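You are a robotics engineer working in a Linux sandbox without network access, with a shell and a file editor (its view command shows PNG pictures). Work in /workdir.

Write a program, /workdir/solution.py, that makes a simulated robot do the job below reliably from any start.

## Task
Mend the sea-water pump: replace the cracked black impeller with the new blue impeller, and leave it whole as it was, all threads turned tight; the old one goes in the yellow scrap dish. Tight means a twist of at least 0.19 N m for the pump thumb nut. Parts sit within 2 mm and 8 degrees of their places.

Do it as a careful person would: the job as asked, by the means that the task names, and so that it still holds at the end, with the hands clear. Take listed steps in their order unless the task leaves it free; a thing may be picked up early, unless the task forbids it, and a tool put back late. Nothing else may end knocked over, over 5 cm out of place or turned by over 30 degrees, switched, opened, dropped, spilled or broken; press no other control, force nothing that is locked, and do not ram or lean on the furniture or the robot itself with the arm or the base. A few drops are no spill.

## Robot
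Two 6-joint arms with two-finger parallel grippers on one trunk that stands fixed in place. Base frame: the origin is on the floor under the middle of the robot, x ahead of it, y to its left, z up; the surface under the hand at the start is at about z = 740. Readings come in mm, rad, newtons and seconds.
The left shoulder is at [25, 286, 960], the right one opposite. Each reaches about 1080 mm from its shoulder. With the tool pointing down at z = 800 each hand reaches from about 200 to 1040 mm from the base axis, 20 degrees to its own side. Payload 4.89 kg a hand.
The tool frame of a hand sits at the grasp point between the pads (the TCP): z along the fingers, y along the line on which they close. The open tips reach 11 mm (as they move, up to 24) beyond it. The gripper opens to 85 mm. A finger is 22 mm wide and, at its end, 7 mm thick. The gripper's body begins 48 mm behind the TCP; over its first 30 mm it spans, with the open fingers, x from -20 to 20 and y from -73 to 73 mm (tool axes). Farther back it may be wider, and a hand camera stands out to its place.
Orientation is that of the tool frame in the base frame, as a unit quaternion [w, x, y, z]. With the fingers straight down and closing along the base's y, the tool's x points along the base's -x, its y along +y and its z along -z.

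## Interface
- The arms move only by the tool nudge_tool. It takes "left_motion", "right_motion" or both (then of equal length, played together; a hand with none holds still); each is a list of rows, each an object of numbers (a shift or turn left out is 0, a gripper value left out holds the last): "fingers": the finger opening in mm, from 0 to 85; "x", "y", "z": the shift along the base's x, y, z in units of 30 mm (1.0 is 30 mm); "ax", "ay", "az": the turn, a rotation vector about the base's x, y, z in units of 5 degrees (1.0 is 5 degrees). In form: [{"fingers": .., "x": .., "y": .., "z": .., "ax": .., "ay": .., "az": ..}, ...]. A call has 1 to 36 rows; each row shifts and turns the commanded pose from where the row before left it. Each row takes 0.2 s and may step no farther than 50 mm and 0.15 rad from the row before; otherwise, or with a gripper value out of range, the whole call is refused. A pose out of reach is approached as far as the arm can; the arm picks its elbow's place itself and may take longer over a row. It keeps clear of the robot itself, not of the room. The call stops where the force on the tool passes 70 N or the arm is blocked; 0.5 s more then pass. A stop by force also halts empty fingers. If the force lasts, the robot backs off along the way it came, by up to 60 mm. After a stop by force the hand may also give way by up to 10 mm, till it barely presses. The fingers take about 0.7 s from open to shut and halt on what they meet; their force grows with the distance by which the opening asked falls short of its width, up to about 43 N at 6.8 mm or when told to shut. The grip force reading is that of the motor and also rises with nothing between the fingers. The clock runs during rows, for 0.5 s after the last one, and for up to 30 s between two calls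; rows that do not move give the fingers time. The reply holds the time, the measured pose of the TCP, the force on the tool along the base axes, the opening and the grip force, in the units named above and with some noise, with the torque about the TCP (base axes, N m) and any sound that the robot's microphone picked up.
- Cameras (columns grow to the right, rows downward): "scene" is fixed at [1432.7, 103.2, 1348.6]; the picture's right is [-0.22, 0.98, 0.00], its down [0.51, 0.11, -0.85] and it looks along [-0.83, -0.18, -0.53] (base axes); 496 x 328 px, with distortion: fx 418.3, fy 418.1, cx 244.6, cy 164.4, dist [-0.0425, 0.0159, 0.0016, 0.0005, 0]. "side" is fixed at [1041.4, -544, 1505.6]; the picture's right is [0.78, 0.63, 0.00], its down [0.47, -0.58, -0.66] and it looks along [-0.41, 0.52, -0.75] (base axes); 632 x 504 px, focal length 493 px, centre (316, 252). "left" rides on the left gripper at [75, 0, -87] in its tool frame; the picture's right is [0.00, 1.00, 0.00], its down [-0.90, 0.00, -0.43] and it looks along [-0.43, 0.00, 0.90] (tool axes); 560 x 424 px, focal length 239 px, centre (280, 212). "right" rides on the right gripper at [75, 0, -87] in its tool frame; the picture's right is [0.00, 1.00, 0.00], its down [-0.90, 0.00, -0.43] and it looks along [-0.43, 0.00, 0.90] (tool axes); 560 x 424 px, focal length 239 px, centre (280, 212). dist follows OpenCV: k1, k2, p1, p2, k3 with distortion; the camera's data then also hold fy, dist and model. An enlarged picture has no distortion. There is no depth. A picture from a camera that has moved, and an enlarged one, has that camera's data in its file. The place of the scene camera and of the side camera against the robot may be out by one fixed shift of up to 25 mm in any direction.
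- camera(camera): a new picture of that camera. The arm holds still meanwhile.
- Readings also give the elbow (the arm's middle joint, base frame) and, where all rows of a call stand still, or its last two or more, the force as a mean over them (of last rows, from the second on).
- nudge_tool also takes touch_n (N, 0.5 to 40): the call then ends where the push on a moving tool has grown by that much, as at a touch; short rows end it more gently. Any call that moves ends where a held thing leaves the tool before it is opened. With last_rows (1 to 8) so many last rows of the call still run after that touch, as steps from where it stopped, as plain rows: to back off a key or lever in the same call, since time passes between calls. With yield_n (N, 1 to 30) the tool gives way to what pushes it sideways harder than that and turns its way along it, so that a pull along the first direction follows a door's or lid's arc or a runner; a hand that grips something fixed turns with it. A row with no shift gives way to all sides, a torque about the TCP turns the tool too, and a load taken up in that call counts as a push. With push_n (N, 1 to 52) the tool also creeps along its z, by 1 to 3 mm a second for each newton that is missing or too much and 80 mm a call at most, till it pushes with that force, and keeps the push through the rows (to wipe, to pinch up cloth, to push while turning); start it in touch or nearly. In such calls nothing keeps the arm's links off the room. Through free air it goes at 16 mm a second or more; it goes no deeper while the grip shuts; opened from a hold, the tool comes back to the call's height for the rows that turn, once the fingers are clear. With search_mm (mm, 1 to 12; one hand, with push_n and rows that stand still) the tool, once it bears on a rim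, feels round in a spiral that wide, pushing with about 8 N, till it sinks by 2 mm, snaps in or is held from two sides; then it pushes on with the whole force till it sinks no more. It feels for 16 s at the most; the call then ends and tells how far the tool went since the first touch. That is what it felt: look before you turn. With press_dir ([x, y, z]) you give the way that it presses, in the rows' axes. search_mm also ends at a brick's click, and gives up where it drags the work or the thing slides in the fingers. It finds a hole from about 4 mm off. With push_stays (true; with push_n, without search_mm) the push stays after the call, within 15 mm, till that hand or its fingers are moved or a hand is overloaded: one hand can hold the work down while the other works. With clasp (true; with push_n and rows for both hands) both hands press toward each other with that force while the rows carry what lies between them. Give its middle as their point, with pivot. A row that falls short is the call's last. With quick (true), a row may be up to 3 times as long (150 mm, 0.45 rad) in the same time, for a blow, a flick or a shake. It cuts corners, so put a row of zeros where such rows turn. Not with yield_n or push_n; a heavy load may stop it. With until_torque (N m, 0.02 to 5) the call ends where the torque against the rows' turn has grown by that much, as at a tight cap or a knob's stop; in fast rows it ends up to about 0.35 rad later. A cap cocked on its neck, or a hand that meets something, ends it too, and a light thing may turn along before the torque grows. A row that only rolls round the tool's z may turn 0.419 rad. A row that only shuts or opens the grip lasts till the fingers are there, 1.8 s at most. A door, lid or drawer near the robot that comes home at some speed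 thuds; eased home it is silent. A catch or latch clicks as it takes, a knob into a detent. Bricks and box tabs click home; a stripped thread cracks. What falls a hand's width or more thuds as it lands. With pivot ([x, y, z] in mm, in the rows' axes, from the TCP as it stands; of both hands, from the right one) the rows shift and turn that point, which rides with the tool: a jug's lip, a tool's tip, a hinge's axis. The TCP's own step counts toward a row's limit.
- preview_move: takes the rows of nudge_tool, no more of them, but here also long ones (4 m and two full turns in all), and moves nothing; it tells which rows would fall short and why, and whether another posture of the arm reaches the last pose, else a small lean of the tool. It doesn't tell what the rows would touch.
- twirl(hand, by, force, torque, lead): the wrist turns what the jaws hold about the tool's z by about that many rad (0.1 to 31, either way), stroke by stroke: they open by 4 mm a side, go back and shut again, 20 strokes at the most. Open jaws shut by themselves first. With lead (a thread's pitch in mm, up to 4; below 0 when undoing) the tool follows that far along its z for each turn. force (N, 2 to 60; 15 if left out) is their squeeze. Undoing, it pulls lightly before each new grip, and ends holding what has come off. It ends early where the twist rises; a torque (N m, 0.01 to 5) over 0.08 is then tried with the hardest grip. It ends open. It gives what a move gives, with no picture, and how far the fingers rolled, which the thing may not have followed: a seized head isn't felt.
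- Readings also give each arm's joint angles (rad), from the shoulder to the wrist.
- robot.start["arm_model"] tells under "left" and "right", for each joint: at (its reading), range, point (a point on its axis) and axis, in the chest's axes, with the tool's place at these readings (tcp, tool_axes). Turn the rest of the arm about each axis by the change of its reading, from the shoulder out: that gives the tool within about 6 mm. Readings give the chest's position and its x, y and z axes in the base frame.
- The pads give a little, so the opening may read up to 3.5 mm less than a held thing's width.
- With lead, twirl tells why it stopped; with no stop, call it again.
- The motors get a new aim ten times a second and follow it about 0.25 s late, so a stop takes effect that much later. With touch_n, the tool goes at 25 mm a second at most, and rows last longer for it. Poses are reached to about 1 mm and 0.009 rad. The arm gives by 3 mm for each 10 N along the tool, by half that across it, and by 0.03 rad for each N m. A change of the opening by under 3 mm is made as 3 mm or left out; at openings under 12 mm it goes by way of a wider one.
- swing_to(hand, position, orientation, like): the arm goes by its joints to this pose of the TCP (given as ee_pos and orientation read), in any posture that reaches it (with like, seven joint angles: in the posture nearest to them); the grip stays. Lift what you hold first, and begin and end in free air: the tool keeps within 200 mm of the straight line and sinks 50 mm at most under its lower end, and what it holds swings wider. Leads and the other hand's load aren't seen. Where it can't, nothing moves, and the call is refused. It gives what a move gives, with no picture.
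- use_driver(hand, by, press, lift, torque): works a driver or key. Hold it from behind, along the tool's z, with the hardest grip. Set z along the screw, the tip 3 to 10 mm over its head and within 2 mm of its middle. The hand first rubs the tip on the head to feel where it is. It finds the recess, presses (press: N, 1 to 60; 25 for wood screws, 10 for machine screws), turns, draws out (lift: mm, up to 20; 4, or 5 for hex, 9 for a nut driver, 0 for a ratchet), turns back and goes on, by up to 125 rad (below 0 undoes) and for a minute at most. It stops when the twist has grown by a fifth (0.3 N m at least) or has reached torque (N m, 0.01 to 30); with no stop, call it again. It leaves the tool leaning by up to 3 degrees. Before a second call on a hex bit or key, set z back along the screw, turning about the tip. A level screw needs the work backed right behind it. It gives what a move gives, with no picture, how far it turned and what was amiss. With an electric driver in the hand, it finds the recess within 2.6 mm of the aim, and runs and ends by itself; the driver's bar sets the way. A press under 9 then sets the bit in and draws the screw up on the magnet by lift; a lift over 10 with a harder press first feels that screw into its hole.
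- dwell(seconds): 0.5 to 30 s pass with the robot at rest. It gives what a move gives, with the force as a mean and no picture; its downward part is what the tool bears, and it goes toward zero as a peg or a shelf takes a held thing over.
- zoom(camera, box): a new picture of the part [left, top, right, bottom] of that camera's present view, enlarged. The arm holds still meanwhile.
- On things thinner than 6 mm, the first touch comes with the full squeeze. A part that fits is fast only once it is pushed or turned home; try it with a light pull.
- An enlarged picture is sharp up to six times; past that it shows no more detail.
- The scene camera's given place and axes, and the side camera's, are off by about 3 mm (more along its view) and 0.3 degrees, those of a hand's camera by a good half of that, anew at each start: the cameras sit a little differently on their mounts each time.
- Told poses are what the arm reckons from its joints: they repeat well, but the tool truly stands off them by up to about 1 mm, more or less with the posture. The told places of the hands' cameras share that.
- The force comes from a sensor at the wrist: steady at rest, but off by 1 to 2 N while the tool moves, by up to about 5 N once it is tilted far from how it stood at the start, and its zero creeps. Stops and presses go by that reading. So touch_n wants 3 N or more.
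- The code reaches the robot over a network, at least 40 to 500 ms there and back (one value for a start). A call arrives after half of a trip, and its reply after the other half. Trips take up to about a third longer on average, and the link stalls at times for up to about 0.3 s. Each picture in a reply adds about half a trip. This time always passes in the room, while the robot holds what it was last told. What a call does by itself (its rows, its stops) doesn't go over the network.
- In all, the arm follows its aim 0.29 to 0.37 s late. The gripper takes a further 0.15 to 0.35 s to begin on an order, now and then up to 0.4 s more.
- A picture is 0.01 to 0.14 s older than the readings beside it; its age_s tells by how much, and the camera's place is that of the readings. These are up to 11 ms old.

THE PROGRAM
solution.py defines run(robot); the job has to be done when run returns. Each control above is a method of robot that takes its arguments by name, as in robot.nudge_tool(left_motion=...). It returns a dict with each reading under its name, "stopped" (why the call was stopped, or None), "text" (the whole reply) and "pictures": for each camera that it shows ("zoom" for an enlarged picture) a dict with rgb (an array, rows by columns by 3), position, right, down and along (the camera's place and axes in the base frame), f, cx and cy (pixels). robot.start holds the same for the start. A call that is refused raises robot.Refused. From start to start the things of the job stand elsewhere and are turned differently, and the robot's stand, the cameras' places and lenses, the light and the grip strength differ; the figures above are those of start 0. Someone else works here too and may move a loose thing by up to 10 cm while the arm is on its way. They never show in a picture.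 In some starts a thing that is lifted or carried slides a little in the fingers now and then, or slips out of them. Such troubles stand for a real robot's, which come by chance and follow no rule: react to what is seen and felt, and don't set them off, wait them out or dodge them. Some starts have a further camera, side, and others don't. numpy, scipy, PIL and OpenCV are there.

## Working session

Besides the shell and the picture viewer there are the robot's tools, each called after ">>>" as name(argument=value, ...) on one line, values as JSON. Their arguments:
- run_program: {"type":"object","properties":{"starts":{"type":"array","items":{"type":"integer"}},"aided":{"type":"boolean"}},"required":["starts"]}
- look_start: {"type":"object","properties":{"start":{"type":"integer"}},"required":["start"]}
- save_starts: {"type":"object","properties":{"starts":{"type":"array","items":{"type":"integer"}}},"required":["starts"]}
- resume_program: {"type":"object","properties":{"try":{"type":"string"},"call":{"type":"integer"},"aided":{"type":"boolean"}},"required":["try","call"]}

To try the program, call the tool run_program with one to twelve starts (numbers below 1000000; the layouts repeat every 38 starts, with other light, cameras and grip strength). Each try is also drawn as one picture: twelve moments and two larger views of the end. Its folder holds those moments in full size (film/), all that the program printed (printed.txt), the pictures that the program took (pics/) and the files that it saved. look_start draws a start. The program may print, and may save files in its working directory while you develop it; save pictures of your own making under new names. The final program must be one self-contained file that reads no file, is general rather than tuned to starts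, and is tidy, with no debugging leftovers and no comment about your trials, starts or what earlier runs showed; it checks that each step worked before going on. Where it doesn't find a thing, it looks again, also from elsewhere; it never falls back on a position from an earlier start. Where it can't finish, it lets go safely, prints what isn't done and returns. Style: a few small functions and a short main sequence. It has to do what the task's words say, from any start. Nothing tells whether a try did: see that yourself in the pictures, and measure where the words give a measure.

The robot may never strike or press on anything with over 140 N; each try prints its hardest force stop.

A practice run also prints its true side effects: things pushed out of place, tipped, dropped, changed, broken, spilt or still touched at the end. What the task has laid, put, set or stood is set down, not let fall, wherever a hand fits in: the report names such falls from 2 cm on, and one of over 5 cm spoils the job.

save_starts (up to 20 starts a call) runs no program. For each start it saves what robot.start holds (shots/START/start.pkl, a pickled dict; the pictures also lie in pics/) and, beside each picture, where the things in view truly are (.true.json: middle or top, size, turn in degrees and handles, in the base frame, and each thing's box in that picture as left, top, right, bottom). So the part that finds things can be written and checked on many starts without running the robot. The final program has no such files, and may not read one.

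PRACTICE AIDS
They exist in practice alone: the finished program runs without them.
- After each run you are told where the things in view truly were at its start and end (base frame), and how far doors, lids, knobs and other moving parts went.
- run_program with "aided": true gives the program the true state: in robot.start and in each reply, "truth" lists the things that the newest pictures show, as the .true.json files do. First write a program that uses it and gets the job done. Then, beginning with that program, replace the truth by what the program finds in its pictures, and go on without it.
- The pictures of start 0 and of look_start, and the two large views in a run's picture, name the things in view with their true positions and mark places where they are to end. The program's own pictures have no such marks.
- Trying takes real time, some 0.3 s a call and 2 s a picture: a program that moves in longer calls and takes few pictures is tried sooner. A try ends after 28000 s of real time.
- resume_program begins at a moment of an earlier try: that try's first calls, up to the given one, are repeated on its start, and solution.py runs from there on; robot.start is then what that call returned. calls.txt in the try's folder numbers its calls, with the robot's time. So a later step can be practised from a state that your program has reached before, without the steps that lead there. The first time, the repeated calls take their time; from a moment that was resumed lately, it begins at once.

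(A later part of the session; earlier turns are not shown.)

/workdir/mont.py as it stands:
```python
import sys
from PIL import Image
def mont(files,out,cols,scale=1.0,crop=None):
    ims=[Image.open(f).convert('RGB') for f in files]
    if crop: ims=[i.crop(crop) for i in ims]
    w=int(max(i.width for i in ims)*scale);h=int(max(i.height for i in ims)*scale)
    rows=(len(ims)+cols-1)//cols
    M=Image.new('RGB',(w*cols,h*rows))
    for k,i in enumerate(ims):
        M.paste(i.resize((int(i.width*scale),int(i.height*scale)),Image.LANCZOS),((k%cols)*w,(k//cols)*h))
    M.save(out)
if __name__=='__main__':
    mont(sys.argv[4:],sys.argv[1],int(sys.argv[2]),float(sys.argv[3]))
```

View /workdir/start0/pics/000_side.png

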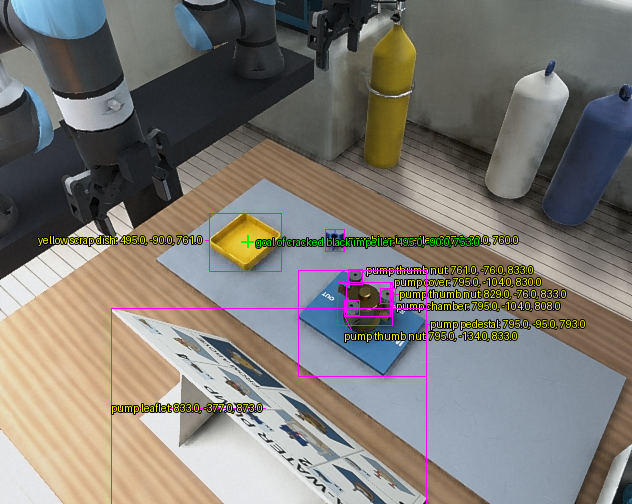

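```bash
cd /workdir && ls runs && cat lg.sh vt.py x1.py && ls runs/019_start0 | head -30 && cat runs/019_start0/printed.txt | head
```

```text
003_start2
004_start0
005_start0
006_start0
006_start38
007_start0
007_start1
007_start3
007_start4
008_start0
009_start0
010_start0
011_start0
012_start0
013_start0
014_start0
015_start0
016_start0
016_start3
017_start0
017_start3
018_start0
018_start1
018_start12
019_start0
019_start1
019_start12
019_start5
019_start6
019_start7
020_start7
# usage: lg.sh RUN FROM TO [grep -v pattern]
awk -v a=$2 -v b=$3 '$1>=a && $1<=b' runs/$1/log.txt | grep -vE "${4:-@@@}" | sed 's/  */ /g' | cut -c1-170
import sys,json,glob,time,numpy as np
from PIL import Image
exec(open('/workdir/src/1_parts.py').read()+open('/workdir/src/2_vision.py').read())
np.set_printoptions(precision=2,suppress=True,linewidth=200)
def load(f):
    p=json.load(open(f[:-4]+'.json')); p={k:(np.array(v) if isinstance(v,list) else v) for k,v in p.items()}
    p['rgb']=np.array(Image.open(f).convert('RGB')); return p
def m0():
    d=np.load('/workdir/d0.npy'); return moved(np.r_[d[:3],np.degrees(d[3:])])
def desc(at): return f"{at[:3,3]} yaw {yaw_of(at):.2f} rot {Rotation.from_matrix(at[:3,:3]@pose(yaw=-yaw_of(at))[:3,:3]).as_rotvec(degrees=True)[:2]}"
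def overlay(view,part,at,size=620,pad=1.15):
    px=view.project(place(at,part.outline[:,:3])); c=(px.max(0)+px.min(0))/2; h=(px.max(0)-px.min(0)).max()/2*pad; k=size/(2*h)
    M=np.array([[k,0,size/2-k*c[0]],[0,k,size/2-k*c[1]]]); im=cv2.warpAffine(view.rgb,M,(size,size),flags=cv2.INTER_CUBIC).clip(0,255).astype(np.uint8)
    per=view.f/np.linalg.norm(at[:3,3]-view.camera[:3,3]); reach=max(.4*per,1.4)
    _,e,w=edges_near(view,part,at,reach); ok=w*(np.linalg.norm(e-px,axis=1)<.6*reach)
    for q,o in zip(px@M[:,:2].T+M[:,2],ok): cv2.circle(im,(int(round(q[0]*16)),int(round(q[1]*16))),18,(0,255,0) if o>.5 else (255,0,255),-1,cv2.LINE_AA,4)
    return im
def sheet(ims,cols,out='/workdir/v/a.png'):
    ims=list(ims)
    while len(ims)%cols: ims.append(np.zeros_like(ims[0]))
    Image.fromarray(np.vstack([np.hstack(ims[i:i+cols]) for i in range(0,len(ims),cols)])).save(out)
def V(run,n,mount=None): return View(load(glob.glob(f'/workdir/runs/{run}/pics/{n:03d}_*.png')[0]),m0() if mount is None else mount)
def _run(robot):
    j=_job(robot,'019_start7',174); arm=j.arm
    def chk(tag):
        item,hand=j.load,arm.hand; part,guess=item.part,hand@item.held
        part=replace(part,outline=part.outline*[(arm.read('width')-.4)/44.1,1,1,1,1])
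        view=arm.look(place(guess,[0,0,22]),28)
        at,sh=max((_fit(view,part,g,GRIPPED) for g in [hand@pose(dx)@item.held for dx in (-2,-1,0,1)]),key=lambda f:f[1])
        rel=np.linalg.inv(hand)@at; d=rel[:3,3]-item.held[:3,3]; ray=np.array([.63,0,-.78])
        print(tag,'share %.2f'%sh,d,'x if z fixed %.2f'%(d[0]+d[2]*.63/.78),'w',arm.read('width'))
    for k in range(2):
        j.pick_up(j.new); chk('lifted')
        j.find_pump(); chk('over pump')
        for yaw in (90,0,-90,30):
            j.travel(pose(*j.pump[:2,3],CLEAR,yaw)); chk(f'yaw {yaw}')
        j.travel(pose(*j.pump[:2,3],858,30),step=20); chk('hover')
        robot.dwell(seconds=10); chk('dwell')
        j.new.spot=j.new.at
        j.free_hand()
    # landing statistics
    rng=np.random.default_rng(0); base=pose(*j.pump[:2,3]+[-100,60],880)
    for k in range(6):
        t=pose(*rng.uniform(-30,30,2),0)@base; arm.move(pose(z=90)@t); arm.move(t); arm.play([{}]); arm.play([{}]); arm.move(pose(z=-6)@t); arm.move(pose(z=-10)@t); arm.move(pose(z=-30)@t,2,touch_n=4); arm.play([{}])
calls.txt
film
film.png
log.txt
pics
printed.txt
solution.py
state_102.pkl
state_110.pkl
state_12.pkl
state_121.pkl
state_129.pkl
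state_14.pkl
state_140.pkl
state_148.pkl
state_163.pkl
state_174.pkl
state_183.pkl
state_198.pkl
state_205.pkl
state_218.pkl
state_225.pkl
state_238.pkl
state_245.pkl
state_279.pkl
state_286.pkl
state_320.pkl
state_327.pkl
state_361.pkl
state_377.pkl
The pump is mended.
```

```bash
cd /workdir && tail -52 runs/020_start7/log.txt | sed 's/  */ /g' | cut -c1-150; ls v pics | head -60
```

```text
 234 456.9 < lower -0.29 
 235 458.2 . r 1 [52] [628.3, -48.3, 776.8] y13.8 F[-0.5, -0.4, -0.3] T0.01 w52.4 g0.1 e[-0.6,0.6,-0.3] s0 
 236 460.2 . r 6 [627.8, -48.4, 889.4] y13.8 F[0.6, -0.3, -0.6] T0.01 w52.4 g0.0 e[-1.1,0.5,-0.6] s19 
 236 460.2 < set_down None 
 237 461.5 . r 3 [703.4, -98.3, 969.9] y0.1 F[-0.4, -0.3, -0.6] T0.0 w52.4 g0.1 e[-0.7,0.7,-0.1] s40 
 238 462.9 . r 3 [703.6, -97.8, 879.5] y0.2 F[0.3, -0.2, 0.1] T-0.01 w52.4 g0.0 e[-0.5,1.2,-0.5] s30 
 239 463.8 . r 1 [703.5, -97.8, 879.6] y0.2 F[0.2, -0.1, 0.3] T-0.02 w52.4 g0.0 e[-0.6,1.2,-0.4] s0 
 240 464.8 . r 1 [703.5, -97.8, 879.6] y0.2 F[0.3, -0.3, 0.4] T-0.01 w52.4 g0.1 e[-0.6,1.2,-0.4] s0 
 241 465.7 . r 1 [703.8, -97.8, 873.4] y0.2 F[-0.1, -0.3, 0.3] T0.0 w52.4 g0.1 e[-0.3,1.2,-0.6] s6 
 242 466.7 . r 1 [703.7, -98.0, 869.5] y0.2 F[-0.3, -0.1, 0.4] T0.01 w52.4 g0.0 e[-0.4,1.0,-0.5] s4 
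 243 469.6 . r 11 {'touch_n': 4} [704.0, -98.0, 849.5] y0.2 F[0.2, -0.5, -0.2] T0.0 w52.4 g0.1 e[-0.1,1.0,-0.5] s2 
 244 470.6 . r 1 [704.0, -98.0, 849.7] y0.2 F[0.7, -0.7, 0.4] T0.0 w52.4 g0.0 e[-0.1,1.0,-0.3] s0 
 245 471.9 . r 3 [667.7, -113.6, 969.8] y0.2 F[0.1, -0.3, 0.0] T0.0 w52.4 g0.1 e[-0.7,0.6,-0.2] s42 
 246 473.2 . r 3 [667.6, -113.5, 879.7] y0.2 F[0.3, -0.5, 0.7] T0.01 w52.4 g0.1 e[-0.8,0.7,-0.3] s30 
 247 474.2 . r 1 [667.6, -113.5, 880.0] y0.2 F[0.3, -0.1, 0.2] T0.02 w52.4 g0.0 e[-0.8,0.7,-0.0] s0 
 248 475.1 . r 1 [667.6, -113.5, 880.0] y0.2 F[0.3, -0.2, 0.2] T0.02 w52.4 g0.0 e[-0.8,0.7,-0.0] s0 
 249 476.1 . r 1 [667.8, -113.1, 874.2] y0.2 F[0.1, -0.5, 0.2] T0.01 w52.4 g0.2 e[-0.6,1.1,0.2] s6 
 250 477.0 . r 1 [667.7, -113.4, 869.8] y0.2 F[-0.4, -0.5, 0.1] T0.01 w52.4 g0.1 e[-0.7,0.8,-0.2] s4 
 251 480.0 . r 11 {'touch_n': 4} [667.7, -113.3, 850.1] y0.2 F[0.3, -0.2, 0.2] T0.01 w52.4 g0.0 e[-0.7,0.9,0.1] s2 
 252 480.9 . r 1 [667.8, -113.3, 850.1] y0.2 F[0.6, -0.4, 0.3] T0.01 w52.4 g0.1 e[-0.6,0.9,0.1] s0 
 253 482.5 . r 4 [713.6, -59.7, 970.4] y0.2 F[0.3, -0.6, -0.3] T-0.01 w52.4 g0.1 e[-1.1,0.8,0.4] s35 
 254 483.8 . r 2 [714.2, -59.6, 879.8] y0.2 F[0.3, -0.3, 0.4] T0.01 w52.4 g0.1 e[-0.5,0.9,-0.2] s45 
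 255 484.7 . r 1 [714.1, -59.6, 879.9] y0.2 F[0.3, -0.2, 0.1] T0.02 w52.4 g0.0 e[-0.6,0.9,-0.1] s0 
 256 485.6 . r 1 [714.1, -59.6, 879.9] y0.2 F[0.1, -0.5, 0.0] T0.01 w52.4 g0.1 e[-0.6,0.9,-0.1] s0 
 257 486.6 . r 1 [714.1, -59.6, 874.1] y0.2 F[0.0, -0.3, -0.4] T0.02 w52.4 g0.0 e[-0.6,0.9,0.1] s6 
 258 487.6 . r 1 [713.8, -59.4, 869.9] y0.2 F[0.2, -0.1, 0.1] T0.0 w52.4 g0.1 e[-0.9,1.1,-0.1] s4 
 259 490.6 . r 11 {'touch_n': 4} [714.2, -59.7, 850.5] y0.2 F[-0.1, -0.8, 0.5] T0.02 w52.4 g0.1 e[-0.5,0.8,0.5] s2 
 260 491.6 . r 1 [714.1, -59.7, 850.6] y0.2 F[0.0, -0.5, 0.2] T0.01 w52.4 g0.0 e[-0.6,0.8,0.6] s0 
 261 492.9 . r 3 [701.1, -71.2, 970.2] y0.2 F[0.0, -0.7, -0.6] T0.02 w52.4 g0.1 e[-1.2,0.3,0.2] s40 
 262 494.3 . r 3 [701.7, -70.5, 880.5] y0.2 F[-0.2, -0.3, 0.3] T0.0 w52.4 g0.1 e[-0.6,1.0,0.5] s30 
 263 495.4 . r 1 [701.6, -70.5, 880.5] y0.2 F[-0.4, -0.6, 0.3] T0.0 w52.4 g0.0 e[-0.7,1.0,0.5] s0 
 264 496.4 . r 1 [701.6, -70.5, 880.5] y0.2 F[-0.4, -0.3, 0.3] T0.01 w52.4 g0.1 e[-0.7,1.0,0.5] s0 
 265 497.3 . r 1 [702.0, -70.7, 874.5] y0.2 F[0.5, 0.1, 0.1] T0.01 w52.4 g0.2 e[-0.3,0.8,0.5] s6 
 266 498.3 . r 1 [701.7, -70.6, 870.6] y0.2 F[0.3, -0.2, -0.5] T-0.01 w52.4 g0.0 e[-0.6,0.9,0.6] s4 
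 267 501.2 . r 11 {'touch_n': 4} [701.8, -70.5, 850.8] y0.2 F[0.1, -0.5, 0.1] T0.01 w52.4 g0.1 e[-0.5,1.0,0.8] s2 
 268 502.2 . r 1 [701.8, -70.5, 850.7] y0.2 F[-0.3, -0.5, 0.0] T0.01 w52.4 g0.1 e[-0.5,1.0,0.7] s0 
 269 503.5 . r 3 [698.1, -58.9, 970.7] y0.2 F[0.2, -0.1, -0.9] T0.01 w52.4 g0.0 e[-0.4,0.2,0.7] s40 
 270 504.9 . r 3 [698.2, -58.5, 880.1] y0.2 F[0.7, -0.7, 0.3] T0.01 w52.4 g0.1 e[-0.3,0.6,0.1] s30 
 271 505.8 . r 1 [698.2, -58.5, 880.3] y0.2 F[0.4, 0.2, -0.1] T0.01 w52.4 g0.0 e[-0.3,0.6,0.3] s0 
 272 506.7 . r 1 [698.2, -58.5, 880.3] y0.2 F[0.3, -0.7, 0.4] T0.01 w52.4 g0.0 e[-0.3,0.6,0.3] s0 
 273 507.7 . r 1 [698.2, -58.5, 874.4] y0.2 F[0.4, -0.4, 0.3] T0.0 w52.4 g0.0 e[-0.3,0.6,0.4] s6 
 274 508.6 . r 1 [698.2, -58.5, 870.2] y0.2 F[0.4, -0.5, 0.2] T0.0 w52.4 g0.0 e[-0.3,0.6,0.2] s4 
 275 511.6 . r 11 {'touch_n': 4} [698.0, -59.0, 850.9] y0.2 F[-0.2, -0.3, 0.3] T0.0 w52.4 g0.0 e[-0.5,0.1,0.9] s2 
 276 512.5 . r 1 [698.0, -59.0, 851.1] y0.2 F[0.0, 0.0, -0.1] T0.01 w52.4 g0.2 e[-0.5,0.1,1.1] s0 
 277 513.9 . r 3 [714.6, -114.9, 971.0] y0.2 F[-0.3, -0.1, -0.6] T-0.01 w52.4 g0.0 e[-0.3,0.2,1.0] s44 
 278 515.2 . r 3 [714.6, -114.3, 880.4] y0.2 F[-0.1, 0.0, 0.3] T0.0 w52.4 g0.0 e[-0.3,0.8,0.4] s30 
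 279 516.2 . r 1 [714.6, -114.3, 880.7] y0.2 F[0.7, 0.0, -0.3] T0.0 w52.4 g0.1 e[-0.3,0.8,0.7] s0 
 280 517.1 . r 1 [714.6, -114.3, 880.7] y0.2 F[0.3, -0.1, 0.1] T0.0 w52.4 g0.1 e[-0.3,0.8,0.7] s0 
 281 518.0 . r 1 [714.8, -114.3, 874.5] y0.2 F[0.1, -0.4, -0.1] T-0.01 w52.4 g0.1 e[-0.1,0.8,0.5] s6 
 282 519.0 . r 1 [714.6, -114.8, 870.8] y0.2 F[-0.2, -0.1, 0.2] T0.0 w52.4 g0.1 e[-0.3,0.3,0.8] s4 
 283 522.0 . r 11 {'touch_n': 4} [714.4, -114.8, 850.9] y0.2 F[0.1, -0.4, 0.1] T-0.02 w52.4 g0.1 e[-0.5,0.3,0.9] s2 
 284 522.9 . r 1 [714.4, -114.8, 851.0] y0.2 F[0.3, -0.6, 0.0] T-0.01 w52.4 g0.1 e[-0.5,0.3,1.0] s0 
pics:

v:
a.png
b.png
```

```bash
cd /workdir && sh lg.sh 019_start0 174 200 'match pump|> find|< find' | cut -c1-160; echo; grep -n "new impeller" runs/019_start7/log.txt | sed 's/  */ /g' | cut -c1-130 | head -50
```

```text
 174 394.3 match old impeller r 32 (<496.7 -88.3 753.0 y0.0> 0.74) 0.3s
 174 394.3 < in_dish True 
 174 394.3 < scrap None 
 174 394.3 > attempt put_on new impeller
 174 394.3 > put_on new impeller
 174 394.3 > lift_off_seat new impeller
 174 394.3 < lift_off_seat None 
 174 394.3 > pick_up new impeller
 174 394.3 > lift_off_seat new impeller
 174 394.3 < lift_off_seat None 
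 175 397.7 . r 5 [85] [665.5, -64.4, 1029.8] y-0.3 F[0.1, 0.1, 0.0] T0.01 w84.8 g0.0 
 176 397.7 match new impeller r 261 (<638.8 32.3 740.0 y2.5> 0.59) 0.6s
 177 400.4 . r 4 [85] [657.8, 32.2, 890.7] y0.1 F[-0.4, -0.2, 0.6] T0.01 w84.8 g0.1 
 178 400.4 match new impeller r 20 (<637.6 30.5 749.0 y3.0> 0.98) 0.7s
 178 400.4 > grasp new impeller <637.6 30.5 749.0 y-117.0>
 179 403.1 . r 4 [52] [636.7, 30.0, 890.0] y-27.1 F[0.3, 0.3, 0.2] T0.0 w52.1 g0.0 
 180 404.4 . r 2 [52] [637.0, 30.5, 807.7] y-27.0 F[0.1, 0.1, 1.1] T0.01 w52.1 g0.1 
 181 406.7 . r 7 {'touch_n': 6} [638.3, 30.7, 776.2] y-27.0 F[0.1, 0.2, 0.6] T0.01 w52.1 g0.0 
 182 408.2 . r 1 [39] [638.2, 30.6, 777.1] y-27.0 F[-0.3, -0.5, 2.6] T0.01 w39.7 g2.4 
 182 408.2 < grasp None 
 183 410.0 . r 5 [638.3, 30.5, 889.5] y-27.0 F[0.1, -0.1, -0.3] T0.0 w39.7 g1.0 
 183 410.0 TRUE new blue impeller (638, 31, 873, 3, 0)
 183 410.0 < pick_up None held <-0.5 0.0 -28.1 y-90.1 t0.3>
 183 410.0 > install
 184 412.5 . r 8 [816.3, -94.4, 889.7] y-0.1 F[-0.6, 0.2, 0.4] T0.0 w39.7 g1.6 
 184 412.5 TRUE new blue impeller (816, -95, 872, 30, 0)
 186 415.3 . r 6 [796.6, -93.9, 889.1] y89.8 F[0.6, -0.3, 0.5] T-0.01 w39.7 g1.4 
 186 415.3 TRUE new blue impeller (797, -96, 872, 120, 0)
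 187 416.6 . r 2 [796.7, -93.9, 856.3] y89.8 F[0.0, -0.1, 0.6] T0.02 w39.7 g0.8 
 187 416.6 TRUE new blue impeller (797, -96, 839, 120, 0)
 187 416.6 > check_hold
 188 416.6 fit <796.7 -94.3 828.2 y-0.2 t0.3> (<797.1 -95.0 828.5 y-0.3 t0.2> 0.69) [ 0.38 -0.69 0.29 0.18 -0.08 -0.04]
 188 416.6 < check_hold None held <-0.7 -0.4 -28.3 y-90.1 t0.3>
 189 418.1 . r 1 [796.5, -93.7, 852.2] y90.3 F[-0.2, 0.2, 0.6] T0.02 w39.7 g1.5 
 189 418.1 TRUE new blue impeller (797, -96, 835, 120, 0)
 190 419.1 . r 1 [795.4, -94.1, 847.9] y90.3 F[-0.1, -0.4, 0.6] T0.02 w39.7 g1.3 
 190 419.1 TRUE new blue impeller (796, -96, 830, 120, 0)
 190 419.1 > lower <795.9 -94.2 795.0 y0.1> 0 4
 191 421.2 . r 13 {'touch_n': 4} [795.2, -93.0, 841.0] y90.3 F[0.1, -0.3, 0.2] T0.01 w39.7 g1.6 STOP the force on the tool changed by as much 
 191 421.2 TRUE new blue impeller (796, -95, 825, 120, 1)
 191 421.2 < lower 17.68 
 191 421.2 > check_hold
 192 421.2 fit <795.7 -93.7 812.7 y0.2 t0.2> (<796.1 -94.2 814.1 y-0.0 t1.1> 0.72) [ 0.4 -0.47 1.37 0.01 -1.09 -0.21]
 192 421.2 < check_hold None held <-0.4 -0.8 -28.0 y-90.3 t0.8>
 192 421.2 > lower <795.9 -94.2 795.0 y0.1> 0 15
 193 424.3 . r 9 {'touch_n': 15} [795.1, -93.9, 823.7] y90.3 F[0.6, 2.1, 1.8] T0.0 w44.1 g23.2 
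 193 424.3 TRUE new blue impeller (796, -96, 811, 120, 1)
 193 424.3 < lower 0.68 
 194 425.8 . r 1 [52] [795.6, -94.9, 822.8] y90.3 F[-0.2, 0.4, 0.7] T0.01 w52.1 g0.1 
 194 425.8 TRUE new blue impeller (796, -96, 806, 120, 0)
 195 427.5 . r 4 [795.2, -94.5, 889.6] y90.3 F[0.3, -0.3, -0.1] T-0.01 w52.1 g0.1 
 195 427.5 < install None 
 195 427.5 > lift_off_seat new impeller
 196 429.3 . r 5 [85] [816.3, -95.0, 890.6] y-0.1 F[0.3, -0.1, 0.3] T0.01 w85.3 g0.0 
 198 429.3 match new impeller r 6 (<795.9 -94.6 795.6 y-0.1> 0.98) 0.4s
 198 429.3 < lift_off_seat 0.61 
 198 429.3 < put_on None 
 198 429.3 > attempt put_on chamber
 198 429.3 > put_on chamber
 198 429.3 > lift_off_seat chamber
 198 429.3 < lift_off_seat None 
 198 429.3 > pick_up chamber
 198 429.3 > lift_off_seat chamber
 198 429.3 < lift_off_seat None 
 199 433.1 . r 7 [85] [573.6, 30.9, 889.1] y-0.2 F[0.6, -0.5, 0.8] T0.01 w85.3 g0.0 
 200 433.1 match chamber r 20 (<553.2 30.9 749.0 y0.1> 0.79) 0.9s
 200 433.1 > grasp chamber <553.2 30.9 749.0 y0.1>

412: 174 365.1 > attempt put_on new impeller
413: 174 365.1 > put_on new impeller
414: 174 365.1 > lift_off_seat new impeller
416: 174 365.1 > pick_up new impeller
417: 174 365.1 > lift_off_seat new impeller
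419: 174 365.1 > find new impeller None (749.00 761.00 740.00)
421: 176 367.9 match new impeller r 261 (<628.7 -46.6 740.0 y44.0> 0.74) 0.5s
423: 178 370.1 match new impeller r 20 (<627.9 -48.2 749.0 y43.8> 0.99) 0.6s
425: 178 370.1 > grasp new impeller <627.9 -48.2 749.0 y-76.2>
448: 188 385.2 Trouble: the new impeller has slid in the fingers.
452: 189 386.5 > free_spot new impeller
470: 197 399.7 > put_on new impeller
471: 197 399.7 > lift_off_seat new impeller
473: 197 399.7 > pick_up new impeller
474: 197 399.7 > lift_off_seat new impeller
476: 197 399.7 > find new impeller <663.7 -52.2 749.0 y-119.9> (749.00 761.00 740.00)
478: 199 401.3 match new impeller r 20 (<663.9 -52.5 749.0 y0.4> 0.99) 0.8s
480: 199 401.3 > grasp new impeller <663.9 -52.5 749.0 y-119.6>
502: 209 415.3 Trouble: the new impeller has slid in the fingers.
520: 216 428.0 > put_on new impeller
521: 216 428.0 > lift_off_seat new impeller
523: 216 428.0 > pick_up new impeller
524: 216 428.0 > lift_off_seat new impeller
526: 216 428.0 > find new impeller <663.7 -52.2 749.0 y-119.9> (749.00 761.00 740.00)
528: 218 429.5 match new impeller r 20 (<663.9 -52.5 749.0 y0.2> 0.99) 0.7s
530: 218 429.5 > grasp new impeller <663.9 -52.5 749.0 y-119.8>
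552: 228 443.9 Trouble: the new impeller has slid in the fingers.
570: 235 456.6 > put_on new impeller
571: 235 456.6 > lift_off_seat new impeller
573: 235 456.6 > pick_up new impeller
574: 235 456.6 > lift_off_seat new impeller
576: 235 456.6 > find new impeller <663.7 -52.2 749.0 y-119.9> (749.00 761.00 740.00)
578: 237 458.2 match new impeller r 20 (<662.3 -53.3 749.0 y0.3> 1.00) 0.6s
580: 237 458.2 > grasp new impeller <662.3 -53.3 749.0 y-119.7>
613: 251 476.8 Trouble: the new impeller has slid in the fingers.
624: 255 485.2 Trouble: the new impeller is no longer in the fingers.
628: 257 488.1 > put_on new impeller
629: 257 488.1 > lift_off_seat new impeller
631: 257 488.1 > pick_up new impeller
632: 257 488.1 > lift_off_seat new impeller
634: 257 488.1 > find new impeller <664.1 -52.4 749.0 y-119.7> (749.00 761.00 740.00)
636: 259 489.6 match new impeller r 20 (<665.5 -51.2 749.0 y0.3> 1.00) 0.7s
638: 259 489.6 > grasp new impeller <665.5 -51.2 749.0 y-119.7>
680: 276 518.4 > lift_off_seat new impeller
686: 279 520.2 match new impeller r 6 (<795.5 -145.5 795.2 y-0.1> 1.00) 0.4s
```

```bash
cd /workdir && ls runs/019_start6/pics | tail -30 | tr '\n' ' '; grep -n "left the tool\|slid\|Trouble" runs/019_start6/log.txt | sed 's/  */ /g' | cut -c1-170; python3 mont.py v/a.png 3 0.8 runs/019_start6/pics/399_zoom.png runs/019_start6/pics/416_zoom.png runs/019_start6/pics/418_zoom.png
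```

```text
390_zoom.json 390_zoom.png 399_zoom.json 399_zoom.png 401_left.json 401_left.png 403_left.json 403_left.png 405_left.json 405_left.png 407_zoom.json 407_zoom.png 409_left.json 409_left.png 411_zoom.json 411_zoom.png 413_left.json 413_left.png 416_zoom.json 416_zoom.png 418_zoom.json 418_zoom.png 425_zoom.json 425_zoom.png 432_zoom.json 432_zoom.png 439_zoom.json 439_zoom.png 447_zoom.json 447_zoom.png 512: 213 410.7 Trouble: the chamber has slid in the fingers.
840: 350 670.4 . l 5 [773.9, 114.6, 889.9] y-3.7 F[0.3, -0.3, -0.1] T0.0 w16.0 g0.1 STOP the held thing left the tool; the comman ['heard: thud']
842: 350 670.4 Trouble: a part slipped out of the fingers.
876: 374 694.8 Trouble: the fingers do not go round the thumb nut.
893: 381 704.8 Trouble: the fingers do not go round the thumb nut.
910: 388 714.9 Trouble: the fingers do not go round the thumb nut.
927: 395 725.3 Trouble: the fingers do not go round the thumb nut.
944: 402 735.5 Trouble: the fingers do not go round the thumb nut.
```

View /workdir/v/a.png

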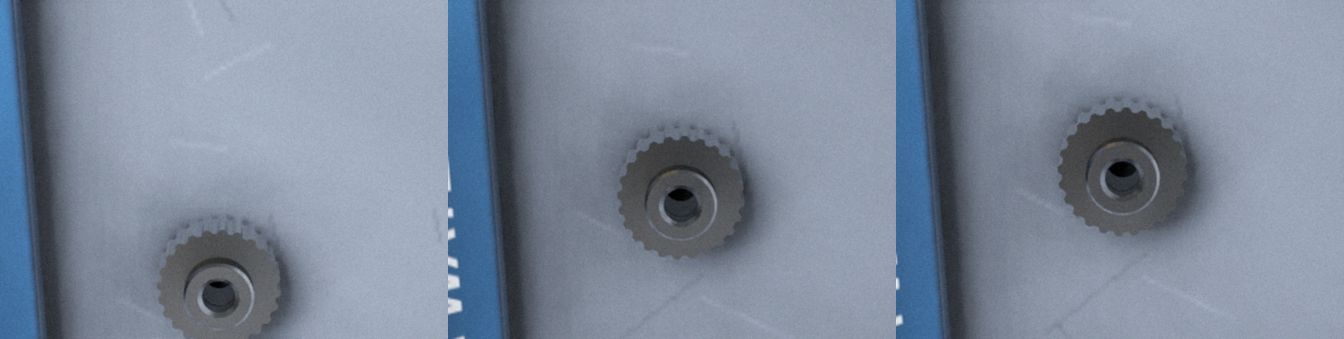

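```bash
cd /workdir && grep -nE "match (chamber|cover)" runs/019_start0/log.txt | sed 's/  */ /g' | cut -c1-120; cat runs/019_start0/calls.txt | grep -nE "zoom|camera" | head -70 | tr '\n' ';' | cut -c1-1500; ls runs/019_start0/pics | grep png | tr '\n' ' '
```

```text
274: 115 299.0 match cover r 6 (<796.0 -94.2 821.3 y0.1> 0.69) 0.6s
304: 129 324.3 match cover r 20 (<630.3 -58.0 749.0 y0.1> 0.73) 0.3s
320: 134 328.9 match chamber r 6 (<796.0 -94.3 795.3 y0.1> 0.73) 0.5s
350: 148 354.1 match chamber r 20 (<553.4 31.1 749.0 y0.1> 0.79) 0.3s
485: 200 433.1 match chamber r 20 (<553.2 30.9 749.0 y0.1> 0.79) 0.9s
527: 218 461.2 match chamber r 6 (<795.8 -94.1 795.4 y0.1> 0.72) 0.5s
539: 220 464.4 match cover r 20 (<630.3 -58.1 749.0 y0.0> 0.77) 0.9s
581: 238 491.0 match cover r 6 (<795.6 -94.8 821.3 y0.0> 0.70) 0.6s
4:4 7.1 s camera;6:6 11.1 s zoom;8:8 13.9 s zoom;10:10 18.3 s zoom;12:12 21.2 s zoom;14:14 22.9 s zoom;16:16 25.5 s camera;18:18 27.9 s zoom;19:19 28.6 s zoom;46:46 113.9 s zoom;48:48 116.2 s camera;50:50 118.5 s zoom;51:51 119.2 s zoom;78:78 203.7 s zoom;80:80 206.1 s camera;82:82 208.4 s zoom;83:83 209.0 s zoom;110:110 294.5 s zoom;112:112 296.9 s camera;114:114 299.3 s zoom;115:115 300.1 s zoom;129:129 324.5 s zoom;131:131 326.9 s camera;133:133 329.2 s zoom;134:134 329.8 s zoom;148:148 354.4 s zoom;150:150 357.1 s camera;152:152 359.7 s zoom;154:154 361.6 s zoom;156:156 364.7 s zoom;157:157 365.5 s zoom;165:165 380.8 s zoom;173:173 394.5 s zoom;174:174 395.3 s zoom;176:176 397.9 s camera;178:178 400.6 s zoom;185:185 412.8 s zoom;188:188 416.8 s zoom;192:192 421.5 s zoom;197:197 429.6 s zoom;198:198 430.2 s zoom;200:200 433.3 s zoom;207:207 445.5 s zoom;210:210 448.5 s zoom;217:217 461.5 s zoom;218:218 462.1 s zoom;220:220 464.6 s zoom;227:227 477.7 s zoom;230:230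 480.7 s zoom;237:237 491.3 s zoom;238:238 492.0 s zoom;240:240 494.9 s zoom;247:247 507.4 s zoom;250:250 510.4 s zoom;278:278 590.3 s zoom;279:279 590.9 s zoom;281:281 593.1 s zoom;288:288 604.6 s zoom;291:291 608.0 s zoom;319:319 691.8 s zoom;320:320 692.5 s zoom;322:322 694.7 s zoom;329:329 706.6 s zoom;332:332 709.7 s zoom;360:360 793.3 s zoom;361:361 794.0 s zoom;363:363 795.6 s zoom;376:376 820.1 s zoom;377:377 820.9 s zoom;379:379 822.6 s zoom;
000_left.png 000_right.png 000_scene.png 000_side.png 005_right.png 007_zoom.png 010_zoom.png 012_zoom.png 015_zoom.png 017_zoom.png 019_right.png 022_zoom.png 023_zoom.png 060_zoom.png 063_right.png 065_zoom.png 066_zoom.png 102_zoom.png 104_right.png 106_zoom.png 107_zoom.png 140_zoom.png 142_right.png 145_zoom.png 146_zoom.png 161_zoom.png 163_right.png 165_zoom.png 166_zoom.png 182_zoom.png 184_right.png 186_zoom.png 188_zoom.png 190_zoom.png 191_zoom.png 200_zoom.png 209_zoom.png 210_zoom.png 212_right.png 214_zoom.png 222_zoom.png 225_zoom.png 229_zoom.png 234_zoom.png 235_zoom.png 238_zoom.png 245_zoom.png 248_zoom.png 256_zoom.png 257_zoom.png 259_zoom.png 266_zoom.png 269_zoom.png 277_zoom.png 278_zoom.png 280_zoom.png 287_zoom.png 291_zoom.png 321_zoom.png 322_zoom.png 324_zoom.png 332_zoom.png 335_zoom.png 365_zoom.png 366_zoom.png 368_zoom.png 376_zoom.png 379_zoom.png 409_zoom.png 410_zoom.png 412_zoom.png 425_zoom.png 426_zoom.png 428_zoom.png 442_zoom.png 443_zoom.png 445_zoom.png 458_zoom.png 459_zoom.png 462_zoom.png 463_zoom.png 
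```

```bash
cd /workdir && P=runs/019_start0/pics; python3 mont.py v/a.png 3 0.9 $P/161_zoom.png $P/182_zoom.png $P/166_zoom.png $P/191_zoom.png $P/225_zoom.png $P/184_right.png
```

```text
(no output)
```

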